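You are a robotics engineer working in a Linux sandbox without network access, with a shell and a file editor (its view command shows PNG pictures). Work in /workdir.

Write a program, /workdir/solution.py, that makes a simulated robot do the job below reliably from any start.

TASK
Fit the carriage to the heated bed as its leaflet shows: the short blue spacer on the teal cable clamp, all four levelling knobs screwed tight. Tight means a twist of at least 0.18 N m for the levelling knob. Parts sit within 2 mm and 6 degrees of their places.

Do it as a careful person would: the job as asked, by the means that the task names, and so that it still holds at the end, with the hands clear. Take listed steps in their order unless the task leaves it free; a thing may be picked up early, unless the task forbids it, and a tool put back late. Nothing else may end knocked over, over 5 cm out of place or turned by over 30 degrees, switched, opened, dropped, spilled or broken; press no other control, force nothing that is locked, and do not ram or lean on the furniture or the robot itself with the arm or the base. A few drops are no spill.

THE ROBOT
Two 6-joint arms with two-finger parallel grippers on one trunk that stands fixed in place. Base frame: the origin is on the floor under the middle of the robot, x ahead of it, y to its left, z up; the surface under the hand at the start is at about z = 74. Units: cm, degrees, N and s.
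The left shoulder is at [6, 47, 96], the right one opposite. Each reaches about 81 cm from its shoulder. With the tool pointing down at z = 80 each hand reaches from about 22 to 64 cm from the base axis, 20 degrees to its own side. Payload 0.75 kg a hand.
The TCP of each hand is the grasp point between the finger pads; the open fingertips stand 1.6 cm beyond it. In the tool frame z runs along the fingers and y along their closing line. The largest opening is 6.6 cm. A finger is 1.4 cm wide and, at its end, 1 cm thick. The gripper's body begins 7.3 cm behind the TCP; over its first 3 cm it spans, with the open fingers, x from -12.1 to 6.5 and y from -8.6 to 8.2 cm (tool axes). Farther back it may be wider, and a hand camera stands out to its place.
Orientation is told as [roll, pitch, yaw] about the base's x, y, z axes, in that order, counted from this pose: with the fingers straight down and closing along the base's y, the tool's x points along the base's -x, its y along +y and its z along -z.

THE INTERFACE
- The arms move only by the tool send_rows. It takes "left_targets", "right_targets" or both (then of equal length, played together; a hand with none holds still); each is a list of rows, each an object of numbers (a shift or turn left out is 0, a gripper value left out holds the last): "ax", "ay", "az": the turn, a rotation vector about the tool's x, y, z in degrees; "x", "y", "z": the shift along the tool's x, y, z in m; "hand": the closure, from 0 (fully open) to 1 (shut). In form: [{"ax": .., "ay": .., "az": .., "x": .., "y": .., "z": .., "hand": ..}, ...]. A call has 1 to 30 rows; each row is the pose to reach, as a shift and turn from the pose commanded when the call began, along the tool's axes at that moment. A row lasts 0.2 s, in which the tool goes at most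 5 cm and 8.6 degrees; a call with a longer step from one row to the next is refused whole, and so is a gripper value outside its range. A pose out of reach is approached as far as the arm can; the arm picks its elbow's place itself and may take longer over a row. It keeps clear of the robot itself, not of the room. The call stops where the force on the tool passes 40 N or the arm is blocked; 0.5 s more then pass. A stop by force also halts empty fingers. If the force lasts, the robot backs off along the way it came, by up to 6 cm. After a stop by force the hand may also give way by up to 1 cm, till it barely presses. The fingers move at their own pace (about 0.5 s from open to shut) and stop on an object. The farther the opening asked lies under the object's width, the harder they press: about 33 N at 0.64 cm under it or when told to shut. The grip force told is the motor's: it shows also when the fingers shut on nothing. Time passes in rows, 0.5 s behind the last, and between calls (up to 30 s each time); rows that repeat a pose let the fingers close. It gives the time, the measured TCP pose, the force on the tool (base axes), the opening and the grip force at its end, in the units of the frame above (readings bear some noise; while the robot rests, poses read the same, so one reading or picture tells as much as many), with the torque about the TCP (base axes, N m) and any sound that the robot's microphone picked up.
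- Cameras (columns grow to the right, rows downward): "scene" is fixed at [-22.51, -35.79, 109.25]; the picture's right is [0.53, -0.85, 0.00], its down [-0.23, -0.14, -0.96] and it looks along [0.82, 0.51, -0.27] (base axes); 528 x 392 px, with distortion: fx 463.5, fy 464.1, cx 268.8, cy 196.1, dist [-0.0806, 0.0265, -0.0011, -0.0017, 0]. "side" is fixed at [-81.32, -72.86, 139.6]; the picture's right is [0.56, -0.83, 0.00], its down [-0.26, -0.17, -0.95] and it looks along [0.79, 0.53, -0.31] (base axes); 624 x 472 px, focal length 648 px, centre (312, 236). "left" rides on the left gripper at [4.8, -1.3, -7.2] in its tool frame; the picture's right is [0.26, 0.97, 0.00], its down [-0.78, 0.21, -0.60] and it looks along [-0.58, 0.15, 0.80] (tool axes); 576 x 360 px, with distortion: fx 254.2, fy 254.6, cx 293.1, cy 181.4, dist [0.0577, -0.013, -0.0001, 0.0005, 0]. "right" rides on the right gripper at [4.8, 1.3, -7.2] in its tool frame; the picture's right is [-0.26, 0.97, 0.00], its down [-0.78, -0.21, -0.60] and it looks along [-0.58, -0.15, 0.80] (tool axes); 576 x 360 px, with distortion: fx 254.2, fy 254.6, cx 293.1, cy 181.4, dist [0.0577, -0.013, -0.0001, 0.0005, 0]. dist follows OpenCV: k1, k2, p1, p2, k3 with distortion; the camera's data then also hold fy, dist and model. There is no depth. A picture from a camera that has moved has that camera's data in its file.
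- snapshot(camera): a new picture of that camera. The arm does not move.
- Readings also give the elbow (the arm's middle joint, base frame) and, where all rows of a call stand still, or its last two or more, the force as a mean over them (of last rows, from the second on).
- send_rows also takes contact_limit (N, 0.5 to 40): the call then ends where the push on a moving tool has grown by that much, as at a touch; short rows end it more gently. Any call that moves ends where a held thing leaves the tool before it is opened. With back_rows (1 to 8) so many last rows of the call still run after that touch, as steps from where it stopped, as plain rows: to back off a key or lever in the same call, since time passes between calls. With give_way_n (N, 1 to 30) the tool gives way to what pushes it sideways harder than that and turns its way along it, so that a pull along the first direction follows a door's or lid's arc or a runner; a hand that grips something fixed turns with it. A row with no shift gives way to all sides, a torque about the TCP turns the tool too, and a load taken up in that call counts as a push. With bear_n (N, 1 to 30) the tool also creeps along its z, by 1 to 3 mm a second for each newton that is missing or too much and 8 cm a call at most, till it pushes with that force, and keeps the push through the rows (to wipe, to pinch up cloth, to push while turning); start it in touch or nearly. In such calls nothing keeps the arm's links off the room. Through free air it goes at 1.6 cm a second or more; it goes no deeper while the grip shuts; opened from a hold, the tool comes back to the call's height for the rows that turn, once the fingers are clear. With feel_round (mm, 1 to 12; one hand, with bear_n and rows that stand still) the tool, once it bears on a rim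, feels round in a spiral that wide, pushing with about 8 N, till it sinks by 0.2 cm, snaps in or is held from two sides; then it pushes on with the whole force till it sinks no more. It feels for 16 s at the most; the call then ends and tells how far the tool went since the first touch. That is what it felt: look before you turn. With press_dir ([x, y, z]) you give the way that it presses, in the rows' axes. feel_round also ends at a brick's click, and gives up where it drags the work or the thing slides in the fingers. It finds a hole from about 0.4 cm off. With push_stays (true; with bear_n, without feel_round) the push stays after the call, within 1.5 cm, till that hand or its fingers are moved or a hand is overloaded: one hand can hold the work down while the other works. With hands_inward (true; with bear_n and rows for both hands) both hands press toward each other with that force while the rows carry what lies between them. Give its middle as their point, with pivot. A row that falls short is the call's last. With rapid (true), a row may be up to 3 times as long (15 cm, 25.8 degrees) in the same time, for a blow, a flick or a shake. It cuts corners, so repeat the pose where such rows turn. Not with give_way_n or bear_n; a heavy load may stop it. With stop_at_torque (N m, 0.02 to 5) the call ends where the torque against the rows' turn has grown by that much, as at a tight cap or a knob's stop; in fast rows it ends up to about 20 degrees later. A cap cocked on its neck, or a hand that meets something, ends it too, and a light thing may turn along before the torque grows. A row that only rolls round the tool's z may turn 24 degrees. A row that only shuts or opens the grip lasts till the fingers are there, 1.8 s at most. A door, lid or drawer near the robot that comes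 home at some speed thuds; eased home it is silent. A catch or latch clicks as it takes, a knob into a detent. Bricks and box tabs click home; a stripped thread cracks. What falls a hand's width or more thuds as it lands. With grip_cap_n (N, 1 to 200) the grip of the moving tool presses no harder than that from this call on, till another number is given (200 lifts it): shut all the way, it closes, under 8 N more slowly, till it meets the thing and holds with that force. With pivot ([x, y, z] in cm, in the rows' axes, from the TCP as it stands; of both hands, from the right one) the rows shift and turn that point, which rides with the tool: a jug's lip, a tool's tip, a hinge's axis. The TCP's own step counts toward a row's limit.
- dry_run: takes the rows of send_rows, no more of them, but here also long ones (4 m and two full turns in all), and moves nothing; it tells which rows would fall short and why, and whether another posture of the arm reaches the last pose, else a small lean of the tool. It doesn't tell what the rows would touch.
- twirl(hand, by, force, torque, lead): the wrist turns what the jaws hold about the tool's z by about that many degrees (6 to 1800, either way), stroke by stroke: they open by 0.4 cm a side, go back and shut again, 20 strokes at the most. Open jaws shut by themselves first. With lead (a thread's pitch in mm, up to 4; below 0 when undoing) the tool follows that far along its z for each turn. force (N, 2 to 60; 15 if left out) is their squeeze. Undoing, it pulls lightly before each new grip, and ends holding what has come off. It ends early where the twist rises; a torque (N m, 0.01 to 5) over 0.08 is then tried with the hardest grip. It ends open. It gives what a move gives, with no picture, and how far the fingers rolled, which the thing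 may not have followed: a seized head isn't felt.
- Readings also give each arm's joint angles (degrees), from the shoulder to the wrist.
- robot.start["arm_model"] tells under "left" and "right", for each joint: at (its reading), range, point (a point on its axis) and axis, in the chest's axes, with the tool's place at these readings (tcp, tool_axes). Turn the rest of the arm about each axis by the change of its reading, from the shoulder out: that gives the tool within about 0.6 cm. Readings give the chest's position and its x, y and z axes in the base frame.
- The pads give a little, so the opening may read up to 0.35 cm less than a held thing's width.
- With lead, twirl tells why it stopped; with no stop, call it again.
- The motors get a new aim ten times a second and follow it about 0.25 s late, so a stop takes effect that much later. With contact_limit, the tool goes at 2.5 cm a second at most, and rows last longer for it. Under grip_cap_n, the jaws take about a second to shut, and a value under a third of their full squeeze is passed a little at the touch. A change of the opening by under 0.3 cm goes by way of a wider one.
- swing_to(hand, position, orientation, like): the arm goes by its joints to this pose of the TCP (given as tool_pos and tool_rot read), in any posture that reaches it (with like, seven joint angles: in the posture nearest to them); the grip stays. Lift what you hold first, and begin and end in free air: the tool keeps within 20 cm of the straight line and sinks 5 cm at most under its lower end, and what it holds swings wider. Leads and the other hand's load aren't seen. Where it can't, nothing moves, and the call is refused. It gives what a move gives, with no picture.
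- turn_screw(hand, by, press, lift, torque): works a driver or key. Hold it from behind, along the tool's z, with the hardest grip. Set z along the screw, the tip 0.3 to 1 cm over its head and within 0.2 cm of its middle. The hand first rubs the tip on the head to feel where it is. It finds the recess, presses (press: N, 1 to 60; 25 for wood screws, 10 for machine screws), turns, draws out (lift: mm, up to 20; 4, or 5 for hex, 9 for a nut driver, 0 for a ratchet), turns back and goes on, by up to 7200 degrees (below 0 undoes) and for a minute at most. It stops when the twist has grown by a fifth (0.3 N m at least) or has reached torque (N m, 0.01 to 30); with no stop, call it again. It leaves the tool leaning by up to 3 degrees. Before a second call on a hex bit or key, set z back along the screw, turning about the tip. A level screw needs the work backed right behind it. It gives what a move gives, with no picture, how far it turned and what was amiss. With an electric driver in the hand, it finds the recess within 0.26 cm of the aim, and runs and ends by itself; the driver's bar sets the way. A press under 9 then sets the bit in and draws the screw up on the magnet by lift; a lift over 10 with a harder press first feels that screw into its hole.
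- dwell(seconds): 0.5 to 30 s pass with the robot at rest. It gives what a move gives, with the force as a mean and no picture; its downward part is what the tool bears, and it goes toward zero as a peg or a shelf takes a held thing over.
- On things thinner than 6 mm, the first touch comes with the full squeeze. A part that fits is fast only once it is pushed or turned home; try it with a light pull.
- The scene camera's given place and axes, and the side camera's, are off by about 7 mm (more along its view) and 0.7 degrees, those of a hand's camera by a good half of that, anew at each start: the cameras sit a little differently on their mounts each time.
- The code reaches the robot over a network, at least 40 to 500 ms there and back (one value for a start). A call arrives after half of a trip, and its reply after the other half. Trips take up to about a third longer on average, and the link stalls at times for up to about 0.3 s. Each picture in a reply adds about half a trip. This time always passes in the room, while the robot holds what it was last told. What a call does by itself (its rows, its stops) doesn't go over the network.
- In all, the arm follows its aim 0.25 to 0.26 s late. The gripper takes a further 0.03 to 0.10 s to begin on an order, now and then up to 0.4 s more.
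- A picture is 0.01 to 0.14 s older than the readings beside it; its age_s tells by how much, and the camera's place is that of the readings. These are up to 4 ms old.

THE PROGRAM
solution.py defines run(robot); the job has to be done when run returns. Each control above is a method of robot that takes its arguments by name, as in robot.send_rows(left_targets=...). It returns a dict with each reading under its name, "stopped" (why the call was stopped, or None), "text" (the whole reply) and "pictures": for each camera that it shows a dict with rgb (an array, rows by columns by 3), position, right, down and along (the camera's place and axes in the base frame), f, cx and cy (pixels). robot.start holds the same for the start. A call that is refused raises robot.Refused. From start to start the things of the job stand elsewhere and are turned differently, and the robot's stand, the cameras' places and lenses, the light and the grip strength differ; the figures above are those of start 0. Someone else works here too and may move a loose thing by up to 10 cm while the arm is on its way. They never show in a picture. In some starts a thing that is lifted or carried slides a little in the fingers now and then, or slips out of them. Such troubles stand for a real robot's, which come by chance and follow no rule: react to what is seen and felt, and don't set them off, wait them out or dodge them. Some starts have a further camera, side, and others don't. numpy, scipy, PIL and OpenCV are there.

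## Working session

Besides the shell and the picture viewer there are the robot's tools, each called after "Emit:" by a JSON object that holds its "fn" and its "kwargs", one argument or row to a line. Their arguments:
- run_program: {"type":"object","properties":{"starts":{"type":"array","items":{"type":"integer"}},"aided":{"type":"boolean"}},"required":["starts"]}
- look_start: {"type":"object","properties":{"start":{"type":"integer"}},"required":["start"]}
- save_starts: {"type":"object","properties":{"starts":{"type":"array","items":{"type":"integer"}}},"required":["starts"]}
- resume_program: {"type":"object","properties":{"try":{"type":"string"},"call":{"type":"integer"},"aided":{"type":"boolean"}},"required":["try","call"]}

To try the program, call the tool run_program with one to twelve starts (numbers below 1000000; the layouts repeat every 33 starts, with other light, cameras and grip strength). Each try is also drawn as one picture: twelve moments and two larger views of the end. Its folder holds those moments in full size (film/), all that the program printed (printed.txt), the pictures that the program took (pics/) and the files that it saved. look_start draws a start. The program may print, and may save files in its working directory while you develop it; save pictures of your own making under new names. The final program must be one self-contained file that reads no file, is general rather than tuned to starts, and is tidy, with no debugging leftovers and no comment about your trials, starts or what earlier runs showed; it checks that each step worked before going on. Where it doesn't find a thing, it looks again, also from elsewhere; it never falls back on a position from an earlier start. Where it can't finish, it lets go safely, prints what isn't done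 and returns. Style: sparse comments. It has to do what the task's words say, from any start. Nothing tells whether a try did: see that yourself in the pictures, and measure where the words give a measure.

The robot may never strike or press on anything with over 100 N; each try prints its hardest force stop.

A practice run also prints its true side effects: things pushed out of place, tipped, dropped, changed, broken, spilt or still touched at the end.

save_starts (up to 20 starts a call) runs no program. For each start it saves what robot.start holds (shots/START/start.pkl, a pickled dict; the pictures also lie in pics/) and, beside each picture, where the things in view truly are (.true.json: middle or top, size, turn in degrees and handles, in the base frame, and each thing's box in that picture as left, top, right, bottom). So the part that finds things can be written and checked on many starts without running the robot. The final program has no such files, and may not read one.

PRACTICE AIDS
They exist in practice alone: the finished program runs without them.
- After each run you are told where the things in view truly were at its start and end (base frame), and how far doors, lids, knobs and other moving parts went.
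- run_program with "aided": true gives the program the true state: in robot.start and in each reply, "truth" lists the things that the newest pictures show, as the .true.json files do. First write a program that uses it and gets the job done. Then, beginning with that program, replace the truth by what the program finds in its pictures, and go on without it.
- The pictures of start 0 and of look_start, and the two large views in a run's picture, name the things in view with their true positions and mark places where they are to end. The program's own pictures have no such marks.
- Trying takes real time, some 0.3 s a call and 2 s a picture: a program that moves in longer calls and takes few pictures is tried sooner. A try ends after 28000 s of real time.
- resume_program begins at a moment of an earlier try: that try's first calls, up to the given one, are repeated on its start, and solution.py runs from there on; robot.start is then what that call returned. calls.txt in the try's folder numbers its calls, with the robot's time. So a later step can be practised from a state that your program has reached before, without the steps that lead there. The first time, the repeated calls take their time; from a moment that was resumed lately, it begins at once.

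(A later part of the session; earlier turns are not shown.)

```bash
cd /workdir && cat src/d_arm.py src/e_rig.py src/f_room.py
```

```text
# ---------------------------------------------------------------- the arms

FULL_GAP = 6.6
JOINTS = [0, 1, 3, 4, 5, 6]
APPROACH_WAY = np.array([1, 1, 1, 1, -1, 1])
JOINT_TOLERANCE = np.array([0.025, 0.03, 0.04, 0.05, 0.05, 0.15])


class Trouble(Exception):
    """A step did not go as intended."""


class Chain:
    """Kinematics of one arm; joint angles are in degrees."""

    def __init__(self, start, side):
        model = start["arm_model"][side]
        chest = np.array(start["chest position"])
        self.home = np.array(model["at"])[JOINTS]
        self.low, self.high = np.array(model["range"])[JOINTS].T
        self.points = np.array(model["point"])[JOINTS] + chest
        self.axes = unit(np.array(model["axis"])[JOINTS])
        self.skews = [np.cross(np.eye(3), a) for a in self.axes]
        self.tool = pose(model["tcp"] + chest, np.transpose(model["tool_axes"]))
        self.shoulder = self.points[1]

    def links(self, q):
        frames = [np.eye(4)]
        for K, point, angle in zip(self.skews, self.points, (q - self.home) * DEG):
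            step = np.eye(4)
            step[:3, :3] += np.sin(angle) * K + (1 - np.cos(angle)) * K @ K
            step[:3, 3] = point - step[:3, :3] @ point
            frames.append(frames[-1] @ step)
        return frames[1:]

    def forward(self, q):
        return self.links(q)[-1] @ self.tool

    def jacobian(self, q):
        frames = self.links(q)
        tcp = (frames[-1] @ self.tool)[:3, 3]
        axes = np.array([F[:3, :3] @ a for F, a in zip(frames, self.axes)])
        points = np.array([carry(F, p) for F, p in zip(frames, self.points)])
        return np.r_[np.cross(axes, tcp - points).T, axes.T] * DEG

    def solve(self, T, q):
        """Joint angles for a pose, starting from q; None where there are none."""
        q = np.array(q, float)
        for _ in range(40):
            error = difference(T, self.forward(q))
            if np.abs(error).max() < 1e-5:
                q[5] = wrap(q[5])
                return q
            step = np.linalg.lstsq(self.jacobian(q), error, rcond=None)[0]
            q += step * min(1, 30 / np.abs(step[:5]).max())
            q[2] = np.clip(q[2], 3, 175)
        return None

    def posture(self, T):
        """Elbow-up joint angles for a pose; None where it is out of reach."""
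        bearing = heading(T[:3, 3] - 20 * T[:3, 2] - self.shoulder)
        q = self.solve(T, [-bearing, 25, 70, 0, 80, 0])
        if q is None or q[2] < 20 or (q < self.low + 4).any() or (q > self.high - 4).any():
            return None
        return q

    def stretch(self, poses):
        return norm(poses[..., :3, 3] - 20 * poses[..., :3, 2] - self.shoulder)


class Slack:
    """How far each joint's command has to lead it: a sag, plus friction either way."""

    SCATTER = np.array([0.06, 0.13, 0.2, 0.13, 0.22, 0.18])

    def __init__(self):
        self.terms = np.array([[0, 0.12], [-0.65, 1.1], [0.05, 0.4], [0, 0.08], [-0.1, 0.3], [0, 0.15]])
        self.doubt = np.array([np.diag([s, 0.6 * s]) ** 2 for s in (0.15, 0.5, 0.3, 0.2, 0.25, 0.2)])

    def lead(self, way):
        return self.terms[:, 0] + way * self.terms[:, 1]

    def drift(self, amount):
        self.doubt += np.diag([1, 0.1]) * np.square(amount * self.SCATTER)[:, None, None]

    def learn(self, way, lead, moved):
        error = lead - self.lead(way)
        for j in np.flatnonzero(way * moved > 0.25):
            h = np.array([1, way[j]])
            gain = self.doubt[j] @ h / (h @ self.doubt[j] @ h + self.SCATTER[j] ** 2)
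            self.terms[j] += gain * np.clip(error[j], -1, 1)
            self.doubt[j] -= np.outer(gain, h @ self.doubt[j])
        self.terms[:, 1] = np.clip(self.terms[:, 1], 0.03, 2.0)


def told_pose(reply, side):
    spin = Rotation.from_euler("xyz", reply[side + "_tool_rot"], degrees=True).as_matrix()
    return pose(reply[side + "_tool_pos"], spin @ TOOL_DOWN)


def row(twist, gap):
    values = dict(zip(("x", "y", "z", "ax", "ay", "az"), map(float, twist * np.repeat([0.01, 1 / DEG], 3))))
    return values if gap is None else dict(values, hand=float(np.clip(1 - gap / FULL_GAP, 0, 1)))


class Arm:
    """One arm. Goals are true poses: joint errors and slack are made up for here."""

    def __init__(self, robot, side):
        self.robot, self.side = robot, side
        self.chain = Chain(robot.start, side)
        self.slack = Slack()
        self.errors = np.zeros(6)
        self.hand = inverse(nominal_mount(1 if side == "left" else -1))  # the tool, seen from its camera
        self.gains = np.ones(3)
        self.q = self.last_seen = self.chain.home
        self.read(robot.start)
        self.aim = told_pose(robot.start, side)
        self.aimed = self.q

    def read(self, reply):
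        self.reply = reply
        self.gap = reply[self.side + "_finger_gap"]
        self.twist = reply[self.side + "_wrist_torque"][2]
        self.q = self.joints(told_pose(reply, self.side), np.array(reply[self.side + "_joint angles"])[JOINTS])

    def joints(self, told, near):
        q = self.chain.solve(told, near)
        return near if q is None else q

    @property
    def tool(self):
        return self.chain.forward(self.q + self.errors)

    def camera(self, q):
        return self.chain.forward(q + self.errors) @ inverse(self.hand)

    def snap(self):
        view = View(self.robot.snapshot(camera=self.side)["pictures"][self.side], self.gains)
        view.arm, view.gap, view.q, view.camera = self, self.gap, self.q, self.camera(self.q)
        view.hide(self.hand, finger_hulls(self.gap))
        return view

    def bearing(self, point):
        return heading(point[:3] - self.chain.shoulder)

    def viewpoint(self, target, aside, back, height):
        """An upright tool pose within reach from which the camera faces the target."""
        place = target - back * level(self.bearing(target) + aside) + height * UP
        for _ in range(40):
            T = upright(place, heading(target - place))
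            if self.chain.posture(T) is not None and self.chain.posture(T)[2] > 30:
                return T
            place = place - level(self.bearing(place))
        raise Trouble(f"the {self.side} arm can't look there")

    def path(self, start, goal, step):
        """Joint angles along a straight line; the wrist rolls evenly."""
        end = self.chain.posture(goal)
        if end is None:
            raise Trouble(f"a pose is out of the {self.side} arm's reach")
        first = self.chain.forward(start)
        lean = between(first[:3, 2], goal[:3, 2])
        count = max(norm(goal[:3, 3] - first[:3, 3]), norm(difference(goal, first)[3:]) * 20,
                    abs(end[5] - start[5]) * 0.35, lean * 0.5) / step
        points, q = [], start
        for share in np.linspace(0, 1, int(count) + 2)[1:-1]:
            axis = first[:3, 2] + share * (goal[:3, 2] - first[:3, 2])
            now = self.chain.forward(q)[:3, :3]
            place = first[:3, 3] + share * (goal[:3, 3] - first[:3, 3])
            q = self.joints(pose(place, swing(now[:, 2], axis) @ now), q).copy()
            q[5] = start[5] + share * (end[5] - start[5])
            points.append(q)
        return points + [end]

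    def route(self, goals, step):
        points = [self.q + self.errors]
        for goal in goals:
            points += self.path(points[-1], goal, step)
        return np.array(points[1:])

    def move(self, *goals, step=3.0, gap=None, rest=2):
        """Passes through the goals along straight lines."""
        before, held, way, aims = self.q, self.q, np.zeros(6), []
        for q in self.route(goals, step) - self.errors:
            moving = np.abs(q - held) > JOINT_TOLERANCE
            way, held = np.where(moving, np.sign(q - held), way), np.where(moving, q, held)
            aims.append(held + self.slack.lead(way))
        self.send(aims + aims[-1:] * rest, gap)
        self.slack.drift(min(0.03 * np.abs(self.q - before)[1:3].sum(), 1.0))

    def lift(self, height):
        self.move(shifted(self.tool, height * UP), step=1.2)

    def approach(self, goal, drop=1.0, free=True, gap=None):
        """Comes down on a pose with every joint's slack taken up the same way."""
        end, above = (self.chain.posture(shifted(goal, h * UP)) for h in (0, drop))
        if end is None or above is None:
            raise Trouble(f"a pose is out of the {self.side} arm's reach")
        way = APPROACH_WAY
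        above[[0, 3, 5]] = end[[0, 3, 5]]
        above[2] = min(above[2], end[2])
        back = above - way * [0.7, 0.8, 1.0, 1.3, 1.0, 1.3]
        first = back + self.slack.lead(-way)
        line = np.r_[np.linspace(back, above, 5), np.linspace(above, end, int(drop / 0.3) + 2)[1:], [end]]
        aims = np.r_[[first, first], line + self.slack.lead(way)] - self.errors
        self.send([(self.aimed + aims[0]) / 2, *aims], gap)
        if free:
            self.slack.drift(0.3)
            self.slack.learn(way, self.aimed - self.q, way)
        return difference(self.tool, goal)

    def sink(self, depth):
        """Goes on straight down after an approach."""
        q = self.q + self.errors
        change = self.joints(shifted(self.tool, -depth * UP), q) - q
        steps = np.r_[np.linspace(0, 1, int(depth / 0.2) + 2)[1:], 1, 1]
        self.send(self.aimed + np.outer(steps, change))

    def seek(self):
        """Bears down and feels round till the held thing drops in."""
        down = [float(x) for x in self.aim[:3, :3].T @ -UP]
        if self.play([row(np.zeros(6), None)] * 3, self.aimed, self.aim, bear_n=4, feel_round=3, press_dir=down):
            self.reset()

    def reset(self):
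        """Makes the measured pose the commanded one."""
        self.aimed, self.aim = self.q, told_pose(self.reply, self.side)
        self.read(self.robot.swing_to(hand=self.side, position=self.reply[self.side + "_tool_pos"],
                                      orientation=self.reply[self.side + "_tool_rot"],
                                      like=self.reply[self.side + "_joint angles"]))
        note("reset", self.aimed - self.q, felt(self))  #D

    def ease(self, place=None):
        """Stops pushing: stays where it is, or settles upright on a point."""
        q = self.q
        if place is not None:
            q = self.joints(upright(place, heading(-self.tool[:, 0])), q + self.errors) - self.errors
        self.send([q + self.slack.lead(0)] * 2)

    def send(self, aims, gap=None):
        """Commands a run of joint angles as rows."""
        poses, q, T = [], self.aimed, self.aim
        for aim in aims:
            error = difference(self.chain.forward(aim), T)
            count = int(max(norm(error[:3]) / 4.6, norm(error[3:]) / DEG / 8)) + 1
            poses += [(p, self.chain.forward(p)) for p in np.linspace(q, aim, count + 1)[1:]]
            q, T = poses[-1]
        while poses:
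            batch, poses = poses[:20], poses[20:]
            if not self.play([row(to_twist(inverse(self.aim) @ T), gap) for _, T in batch], *batch[-1]):
                raise Trouble(f"the {self.side} arm was stopped: {self.reply['stopped']}")

    def play(self, rows, aimed, aim, **options):
        self.read(self.robot.send_rows(**{self.side + "_targets": rows}, **options))
        if self.reply["stopped"]:
            note("STOPPED", felt(self))  #D
            aimed, aim = self.q, told_pose(self.reply, self.side)
            self.slack.drift(1)
        self.aimed, self.aim = aimed, aim
        return not self.reply["stopped"]

    def roll(self, degrees, pace=23.5, press=0.0, gap=None, **options):
        """Turns the wrist, after a push of `press` cm; with `gap`, lets go meanwhile."""
        rolls = np.linspace(0, degrees, int(abs(degrees) / pace) + 2)
        rows = [row((0, 0, press, 0, 0, a * DEG), gap) for a in rolls]
        if gap is not None:
            rows = [row(np.zeros(6), gap)] + rows + [rows[-1], dict(rows[-1], hand=1.0)]
        aim = self.aim @ pose(press * UP, turn(UP, degrees))
        return self.play(rows, self.joints(aim, self.aimed - (0, 0, 0, 0, 0, degrees)), aim, **options)

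    def fingers(self, gap):
        self.send([self.aimed] * 2, gap)

    def holds(self, kind):
        return abs(self.gap - kind.width + 0.15) < 0.45


# ---------------------------------------------------------------- calibration

BOARD_COLOUR = np.array([160, 145, 118])
PLATE_HEIGHT = 75.3


def fit_fingers(view, hand):
    """Where the tool is for its camera, from the fingers' outline."""
    edges = finger_edges(view.gap)
    view.uncover()
    grey = view.smooth.mean(2)
    normal = edges.drawn(view, hand)[1]
    shifts = grid(*[np.arange(-1.3, 1.31, 0.1)] * 3)
    uv = view.project(carry(hand, edges.points + shifts[:, None]))
    score = np.clip(sample(grey, uv + 2.5 * normal) - sample(grey, uv - 2.5 * normal), -10, 30).mean(1)
    guess = hand @ pose(shifts[score.argmax()])
    return Fit(view, np.eye(4), lambda eye, reach: [edges], guess, spread(0.5, 0.4), (5, 3, 2, 2))


def colour_gains(view, points):
    """Gains that give the board, seen at most of these points, its usual colour."""
    uv = view.pixels(points)
    colours = sample(view.rgb, uv[view.sees(uv)])
    if len(colours) < 30:
        return np.ones(3)
    red, _, blue = shares(colours)
    warm = colours[(red - blue > np.percentile(red - blue, 50)) & (red - blue < 0.25)]
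    return BOARD_COLOUR / np.median(warm, axis=0)


class Rig:
    """A Kalman filter over each arm's joint errors and camera mount, and the bed's pose."""

    def __init__(self, robot):
        self.left, self.right = self.arms = [Arm(robot, side) for side in ("left", "right")]
        self.bed = None
        self.model = bed_model()
        self.prior = np.zeros((30, 30))
        for first in (0, 12):
            self.prior[first:first + 6, first:first + 6] = np.diag([1.0, 1.0, 1.0, 3.0, 3.0, 3.0]) ** 2
        self.prior[24:, 24:] = spread([0, 0, 0.3], [0.1, 0.1, 0])
        self.doubt = self.prior.copy()

    def first(self, arm):
        return 12 * self.arms.index(arm)

    def adjust_camera(self, view):
        """Sets the arm's colour gains and camera mount from a picture of the board."""
        arm = view.arm
        gains = colour_gains(view, grid(np.arange(36, 57), np.arange(-26, 38), [PLATE_HEIGHT]))
        arm.gains = arm.gains * gains
        view.rgb *= np.float32(gains)
        fit = fit_fingers(view, arm.hand)
        if fit.share > 0.6:
            arm.hand, i = fit.pose, self.first(arm) + 6
            self.prior[i:i + 6, i:i + 6] = self.doubt[i:i + 6, i:i + 6] = fit.doubt + spread(0.02, 0.05)
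        view.hide(arm.hand, finger_hulls(view.gap))
        view.camera = arm.camera(view.q)
        return fit.share > 0.6

    def loosen(self, shift, degrees):
        """The bed may have slid."""
        self.doubt[24:, 24:] += spread([shift, shift, 0], [0, 0, degrees])

    def _expect(self, view):
        arm = view.arm

        def seen(x):
            tool = arm.chain.forward(view.q + arm.errors + x[:6])
            return arm.hand @ from_twist(x[6:12]) @ inverse(tool) @ self.bed @ from_twist(x[12:])

        now = seen(np.zeros(18))
        slope = np.zeros((6, 30))
        columns = np.r_[self.first(arm) + np.arange(12), 24:30]
        slope[:, columns] = np.transpose([to_twist(inverse(now) @ seen(d)) for d in 1e-4 * np.eye(18)]) / 1e-4
        return now, slope

    def refine(self, view, hits=32, share=0.7):
        """Learns from the bed in a picture; False where it is not seen as expected."""
        arm, i = view.arm, self.first(view.arm)
        wander = 0.015 + 0.003 * min(norm((view.q - arm.last_seen)[:3]), 30)
        self.doubt[i:i + 6, i:i + 6] += np.eye(6) * wander ** 2
        arm.last_seen = view.q
        now, slope = self._expect(view)
        expected = slope @ self.doubt @ slope.T + spread(0.025, 0.1)
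        blur = np.sqrt(expected[0, 0] + expected[1, 1] + 100 * expected[5, 5]) * view.focal[0] / norm(now[:3, 3])
        reaches = [r for r in (18, 12, 8, 5) if r < 3 * blur] + [4, 3, 2, 2]
        fit = self.fit = Fit(view, np.eye(4), self.model, now, expected, reaches)
        if fit.hits < hits or fit.share < share:
            return False
        gain = self.doubt @ slope.T @ np.linalg.inv(expected)
        change = gain @ fit.twist
        self.doubt += np.diag(0.08 * change) ** 2 - gain @ (expected - fit.doubt) @ gain.T
        for each in self.arms:
            own = change[self.first(each):][:12]
            each.errors, each.hand = each.errors + own[:6], each.hand @ from_twist(own[6:])
        self.bed = self.bed @ from_twist(change[24:])
        view.camera = arm.camera(view.q)
        return True

    def relearn(self, views):
        """Goes over the first pictures again, now that the errors are roughly known."""
        self.doubt = self.prior.copy()
        self.loosen(1, 2)
        return sum(self.refine(view) for view in views)

    def locate(self, view):
        """Searches a picture for the bed."""
        known, doubt = self.bed, self.doubt.copy()
        around = view.on_level([view.centre * (1, 0.6)], PLATE_HEIGHT if known is None else known[2, 3])[0]
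        for guess in bed_guesses(view, around):
            self.bed = guess
            self.loosen(3, 10)
            if self.refine(view, hits=100):
                return True
            self.bed, self.doubt = known, doubt.copy()
        return False


# ---------------------------------------------------------------- room to move

def gripper_points(gap):
    """Points on the fingers, the rail, the camera and the bracket opposite it."""
    points = []
    for z in (TIP, 0.7, -0.4, -2.0, -3.9):
        up = (TIP - z) / 5.5
        xs, ys = np.linspace(-0.31 - 1.4 * up, 1.09 + 0.9 * up, 3), gap / 2 + np.linspace(0, 1 + 1.5 * up, 3)
        points.append(grid(xs, np.r_[ys, -ys], [z]))
    return np.concatenate(points + [grid((-2.8, 0, 2.8), np.linspace(-8.8, 8.8, 11), [-7.0]),
                                    grid((4.5, 6.7), np.linspace(-2.8, 2.8, 5), [-6.8]),
                                    grid((-12.4, -10.5), (-2.6, -0.9, 0.9, 2.6), (-9.0, -13.0))])


def clearance(poses, points, blocks):
    """The least distance of the points from the blocks, at each pose; height counts threefold."""
    world = np.float32(points @ poses[:, :3, :3].transpose(0, 2, 1) + poses[:, None, :3, 3])
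    least = np.full(len(poses), 9.0)
    for frame, half, rounding in blocks:
        x, y, z = np.moveaxis(world @ np.float32(frame[:3, :3].T) + np.float32(frame[:3, 3]), -1, 0)
        x, y = np.abs(x) - half[0], np.abs(y) - half[1]
        aside = np.where((x > 0) & (y > 0), np.hypot(x, y), np.maximum(x, y)) - rounding
        least = np.minimum(least, np.maximum(aside, 3 * z).min(1))
    return least


def furniture(home, depth):
    """The robot's stand, and what surrounds the bed's first place; the leaflet stands behind `depth`."""
    leaflet = home @ pose((max(21.5, depth + 3.5), 0, -1.3), turn((0, 1, 0), -60))
    return [block(home, (-17, 60), (-80, 80), -1.3), block(home, (-13.5, 18.5), (-35, 35), -0.5),
            block(home, (-4, 9), (-24.7, -20.5), 0.5), block(leaflet, (0, 31), (-22, 22), 0),
            block(np.eye(4), (-20, 19), (-70, 70), 87.5)]


def bed_blocks(bed):
    return [block(bed, (-9, 9), (-9, 9), 0), block(bed, (4.8, 9.8), (6, 8.4), CLAMP_TOP),
            block(bed, (8.2, 9.8), (6.3, 8.1), 1.45)] + [
                block(bed @ pose(screw), (0, 0), (0, 0), SCREW_TOP, 0.6) for screw in SCREWS]


def slant(poses):
    return np.arccos(np.clip(-poses[..., 2, 2], -1, 1)) / DEG


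def wrist_roll(arm, poses):
    outward = poses[:, :3, 3] - 20 * poses[:, :3, 2] - arm.chain.shoulder
    return wrap(heading(poses[:, :3, 1].T) - 90 - heading(outward.T))


def strain(arm, poses, reach):
    """What speaks against each pose: a stretched arm, a slanted tool, a wrist near its stop."""
    stretch, roll = arm.chain.stretch(poses), np.abs(wrist_roll(arm, poses))
    cost = 6 * ramp(stretch, reach - 4, reach) ** 2 + (slant(poses) / 20) ** 2 + 3 * ramp(roll, 130, 165)
    return np.where((stretch > reach) | (roll > 165), np.inf, cost)


def squeeze(room):
    return np.where(room < 0.1, np.inf, 12 * ramp(room, 0.75, 0.1) ** 2)


def cheapest(arm, poses, costs):
    """Index of the cheapest pose that the arm can come down on, or None."""
    for k in np.argsort(costs)[:np.isfinite(costs).sum()]:
        if all(arm.chain.posture(shifted(poses[k], h * UP)) is not None for h in (0, 6)):
            return k
    return None


def grasps(thing):
    """Tool poses on a thing, and the lean that each has to it."""
    poses, leans = [], []
    for lean in thing.kind.LEANS:
        for spin in thing.kind.SPINS:
            R = thing.pose[:3, :3] @ turn(UP, spin) @ leaned(lean)
            if slant(R) < 46:
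                grip = thing.kind.grip(lean, slant(R))
                poses += [pose(thing.place - R @ (grip + shallow * UP), R) for shallow in (0, 0.25)]
                leans += [lean, lean]
    return np.array(poses), np.array(leans)


def stances(kind, held, foot):
    """Poses that stand a held round part on a point, as upright as the hand can lean."""
    lean = lean_of(held)
    tilt = turn((0, 1, 0), lean - np.clip(lean, -32, 42))
    return np.array([pose(foot + kind.rise(tilt[:, 2]) * UP, turn(UP, yaw) @ tilt) for yaw in range(0, 360, 10)])
```

```bash
cd /workdir && cat src/g_job.py
```

```text
# ---------------------------------------------------------------- looking

STAGE = np.array([-4.9, 0, 0])
HOVER = 0.45
PICK_REACH, WORK_REACH = 59.6, 58.8
ON_SCREWS = pose((DECK + BLOCK[2]) * UP)
LOOKOUTS = [(-9, 27), (4, 30), (16, 26), (14, 6), (-11, 7), (-11, -7), (14, -8), (3, -26)]
MORE_LOOKOUTS = [(26, 26), (-4, 38), (12, 38), (-14, 20), (0, 15), (0, 0), (0, -15), (-8, -32), (14, -32)]


def of(kind, things):
    return [thing for thing in things if thing.kind is kind]


class Bench:
    """What is known of the things on the table, and the moves that keep clear of them."""

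    def __init__(self, robot):
        self.rig = Rig(robot)
        self.home = None
        self.loose, self.fitted = [], []  # in the base frame; in the bed's frame
        self.mirages = []
        self.held = None  # in the working tool's frame
        self.origin = None  # the held thing as it lay, and the tool's pose on it
        self.pending = None  # a part that may have reached its seat
        self.working = None

    def blocks(self, but=None):
        things = [(t.kind, t.pose) for t in self.loose if t is not but]
        things += [(t.kind, self.rig.bed @ t.pose) for t in self.fitted if t is not but]
        depth = carry(inverse(self.home), but.place)[0] if but in self.loose else 0
        return furniture(self.home, depth) + bed_blocks(self.rig.bed) + [b for kind, T in things for b in kind.blocks(T)]

    def park(self, arm):
        goal = upright((32, np.copysign(34, arm.chain.shoulder[1]), 99), 0)
        if self.home is None:
            arm.move(goal, step=4, rest=0)
        else:
            self.travel(arm, goal, rest=0)

    def use(self, arm):
        if self.working not in (None, arm):
            self.park(self.working)
        self.working = arm

    def travel(self, arm, goal, gap=None, rest=2):
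        """Goes up, across and down, at the lowest height that is clear."""
        points = gripper_points(arm.gap if gap is None else max(gap, arm.gap))
        if self.held:
            points = np.concatenate([points] + [carry(self.held.pose, hull) for hull in self.held.kind.hulls])
        blocks, ways = self.blocks(), []
        for height in self.rig.bed[2, 3] + np.array([7.5, 10, 13, 17, 23]):
            vias = [shifted(T, max(0, height - T[2, 3]) * UP) for T in (arm.tool, goal)]
            try:
                start = arm.route(vias[:1], 2)[-1]
                poses = np.array([arm.chain.forward(q) for q in arm.path(start, vias[1], 1.5)])
            except Trouble:
                continue
            ways.append((min(clearance(poses, points, blocks).min(), 2.5), -height, vias))
            if ways[-1][0] == 2.5:
                break
        if not ways:
            raise Trouble(f"the {arm.side} arm has no way there")
        room, _, vias = max(ways, key=lambda way: way[:2])
        if room < 2.5: note("travel room", float(room), vias[0][2, 3], vias[1][2, 3])  #D
        arm.move(*vias, goal, step=2.5 if self.held else 3.5, gap=gap, rest=rest)

    def snap(self, arm):
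        """A picture, which also brings the held thing and the rig up to date."""
        view = arm.snap()
        if self.held:
            self.refit_held(view)
        self.rig.model = assembled_model() if of(CARRIAGE, self.fitted) else bed_model()
        clear = copy.copy(view)
        if self.held:
            clear.hide(arm.hand @ self.held.pose, self.held.kind.hulls)
        for thing in self.fitted:
            if thing.kind is not CARRIAGE:
                clear.hide(inverse(view.camera) @ self.rig.bed @ thing.pose, thing.kind.hulls)
        view.clear, view.on_bed = clear, self.rig.refine(clear)
        view.camera = clear.camera
        return view

    def sight(self, arm):
        """A picture in which the bed has to be found."""
        view = self.snap(arm)
        if not view.on_bed:
            note("sight first", self.rig.fit.hits, self.rig.fit.share)  #D
            self.rig.loosen(0.7, 3)
            if not (self.rig.refine(view.clear) or self.rig.locate(view.clear)):
                raise Trouble("the bed isn't to be seen")
            view.camera = view.clear.camera
        return view

    def refit_held(self, view):
        kind, best = self.held.kind, None
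        for x, z, lean in ((0, 0, 0), (0, 0.5, 0), (0.5, 0.3, 0), (-0.5, 0.3, 0), (0, 0.2, 20), (0, 0.2, -20)):
            guess = shifted(self.held.pose, (x, 0, z)) @ pose(rotation=turn((0, 1, 0), lean))
            doubt = spread(0.25, 3) if kind is CARRIAGE else spread([0.25, 0.04, 0.25], [1, 5, 1])
            fit = kind.fit(view, view.arm.hand, guess, doubt)
            best = fit if best is None or fit.share > best.share else best
            if best.share > 0.7:
                break
        self.held.fit = best  #D
        if not view.arm.holds(kind) or best.share < 0.35:
            note("held lost", view.gap, best.hits, best.share)  #D
            raise Trouble(f"the {kind.name} isn't in the hand")
        self.held.pose = kind.squared(best.pose)

    def look(self, arm, target, aside, back, height):
        self.use(arm)
        goal = arm.viewpoint(target, aside, back, height)
        while clearance(goal[None], gripper_points(FULL_GAP), self.blocks())[0] < 1.5 and height < 25:
            height += 1.5
            goal = arm.viewpoint(target, aside, back, height)
        self.travel(arm, goal, gap=FULL_GAP)
        view = self.snap(arm)
        self.notice(view)
        return view

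    def nearer(self, point):
        return min(self.rig.arms, key=lambda arm: norm(point - arm.chain.shoulder))

    def find_bed(self, arm, settle=False):
        self.use(arm)
        around = np.array([44, 3, PLATE_HEIGHT]) if self.rig.bed is None else self.rig.bed[:3, 3]
        for aside, back, height in ((0, 10, 20), (50, 10, 22), (-50, 10, 22), (0, 18, 26)):
            goal = arm.viewpoint(around, aside, back, height)
            if self.home is None:
                arm.move(goal, gap=FULL_GAP)
            else:
                self.travel(arm, goal, gap=FULL_GAP)
            view = arm.snap()
            if (not settle or self.rig.adjust_camera(view)) and self.rig.locate(view):
                return view
        raise Trouble("the heated bed wasn't found")

    def calibrate(self):
        views, rig = [], self.rig
        self.working = rig.right
        for arm in rig.arms:
            views.append(self.find_bed(arm, settle=True))
            self.home = rig.bed
            for aside, back, height in ((60, 9, 12), (0, 8, 10), (-60, 9, 12)):
                views.append(self.look(arm, rig.bed[:3, 3], aside, back, height))
                note("cal", arm.side, views[-1].on_bed, rig.fit.hits, rig.fit.share)  #D
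        if rig.relearn(views) < 5:
            raise Trouble("the bed wasn't seen well enough to work from")
        self.home, self.loose = rig.bed, []
        for view in views:
            view.camera = view.arm.camera(view.q)
            self.notice(view)
        note("calibrated", rig.bed, rig.left.errors, rig.right.errors, truth("heated bed", rig.bed[:3, 3]))  #D

    def plausible(self, kind, point):
        x, y, _ = carry(inverse(self.home), point)
        on_bed = carry(inverse(self.rig.bed), point)
        taken = [t.place for t in of(kind, self.fitted)] + [np.zeros(3)] * (kind is TALL)
        return (-18 < x < (33 if y > 19 else 22.5) and abs(y) < 46
                and all(norm((on_bed - place)[:2]) > 1.2 + 2 * kind.radius * any(place) for place in taken)
                and all(norm(point - place) > 1.5 for place in self.mirages))

    def resting(self, view, uv):
        """Where parts seen at these pixels would lie: on the fitted carriage, or else on the board."""
        low, high = (view.on_level(uv, self.rig.bed[2, 3] + z) for z in (0.2, DECK + KNOB.height / 2))
        on_deck = carriage_cover(1.0)(carry(inverse(self.rig.bed), high)[:, :2]) & bool(of(CARRIAGE, self.fitted))
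        return np.where(on_deck[:, None], high, low)

    def notice(self, view):
        """Brings the list of loose round parts into line with a picture."""
        eye = view.camera[:3, 3]

        def agree(spot, thing):
            ray = unit(spot - eye)
            level_miss = (spot + ray * (thing.place[2] - spot[2]) / ray[2] - thing.place)[:2]
            return norm(level_miss) < 1.2 + 0.4 * thing.kind.radius + 0.02 * norm(spot - eye)

        for kind in (k for k in (TALL, SHORT, KNOB) if len(of(k, self.fitted)) < COUNTS[k]):
            spots = [p for p in kind.spots(view, lambda uv: self.resting(view, uv)) if norm(p - eye) < 48]
            for thing in of(kind, self.loose):
                in_view = view.sees(view.pixels(carry(thing.pose, kind.hulls[0] * 1.5))).all()
                if in_view and norm(thing.place - eye) < thing.range + 6 and not any(agree(p, thing) for p in spots):
                    self.loose.remove(thing)
            for spot in spots:
                near = [t for t in of(kind, self.loose) if agree(spot, t)]
                whole = view.sees(view.pixels(spot + kind.hulls[0])).all()
                if not near and self.plausible(kind, spot):
                    near = [Thing(kind, pose(spot))]
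                    self.loose += near
                for thing in near[:1]:
                    if norm(spot - eye) + 15 * (not whole) < thing.range:
                        thing.pose, thing.range = pose(spot), norm(spot - eye) + 15 * (not whole)

    def notice_carriage(self, view):
        around = view.on_level([view.centre * (1, 0.7)], self.home[2, 3] + 1.2)[0]
        fits = [CARRIAGE.fit(view, inverse(view.camera), shifted(guess, BLOCK[2] * UP), spread([1, 1, 0.6], 5))
                for guess in CARRIAGE.guesses(view, around)]
        fit = max(fits, key=lambda f: f.hits * f.share)
        note("carriage?", fit.pose, fit.hits, fit.share, truth("carriage", fit.pose[:3, 3]))  #D
        if fit.hits > 50 and fit.share > 0.55:
            self.loose = [t for t in self.loose if t.kind is not CARRIAGE] + [Thing(CARRIAGE, fit.pose)]

    def missing(self, kind):
        return COUNTS[kind] - len(of(kind, self.loose + self.fitted))

    def survey(self, lookouts, wanted=None):
        """Looks over the table; with `wanted`, only till such a part is found."""
        targets = carry(self.home, [(x, y, 0) for x, y in lookouts])
        for target in sorted(targets, key=lambda p: self.nearer(p) is not self.working):
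            view = self.look(self.nearer(target), target, 0, 10, 17)
            if self.missing(CARRIAGE) > 0 and (wanted is CARRIAGE or target[1] < self.home[1, 3] - 20):
                self.notice_carriage(view)
            if of(wanted, self.loose):
                break
        for t in self.loose: note("  loose", t.kind.name, t.place - self.home[:3, 3], t.range)  #D

    def inspect(self, arm, thing):
        """Finds out from two close pictures how a thing lies."""
        kind = thing.kind
        back, height = (7, 11) if kind is CARRIAGE else (5.5, 6.5)
        views = [self.look(arm, thing.place, aside, back, height) for aside in (45, -45)]
        if thing not in self.loose:
            raise Trouble(f"the {kind.name} is no longer there")
        if kind is CARRIAGE:
            guesses = [thing.pose]
        else:
            guesses = [pose(sighted(kind, views, thing.place), R) for R in kind.postures()]
        results = []
        for guess in guesses:
            first = kind.fit(views[0], inverse(views[0].camera), guess, spread(0.3, [10, 10, 3]))
            second = kind.fit(views[1], inverse(views[1].camera), first.pose, first.doubt + spread(0.15, 2))
            results.append(((first.share + second.share) / 2, second))
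        share, fit = max(results, key=lambda result: result[0])
        note("inspect", kind.name, fit.pose, np.array([r[0] for r in results]), truth(kind.name, thing.place))  #D
        if share < 0.5:
            self.loose.remove(thing)
            self.mirages.append(thing.place)
            raise Trouble(f"what looked like a {kind.name} isn't one")
        thing.pose, thing.range = kind.settled(fit.pose), 0


def sighted(kind, views, place):
    """Where the lines of sight to a part's patches meet."""
    weight, pull = 0.02 * np.eye(3), 0.02 * place
    for view in views:
        for spot in sorted(kind.spots(view, lambda uv: view.on_level(uv, place[2])), key=lambda p: norm(p - place))[:1]:
            if norm(spot - place) < 2.5:
                ray = unit(spot - view.camera[:3, 3])
                across = np.eye(3) - np.outer(ray, ray)
                weight, pull = weight + across, pull + across @ spot
    return np.linalg.solve(weight, pull)
```

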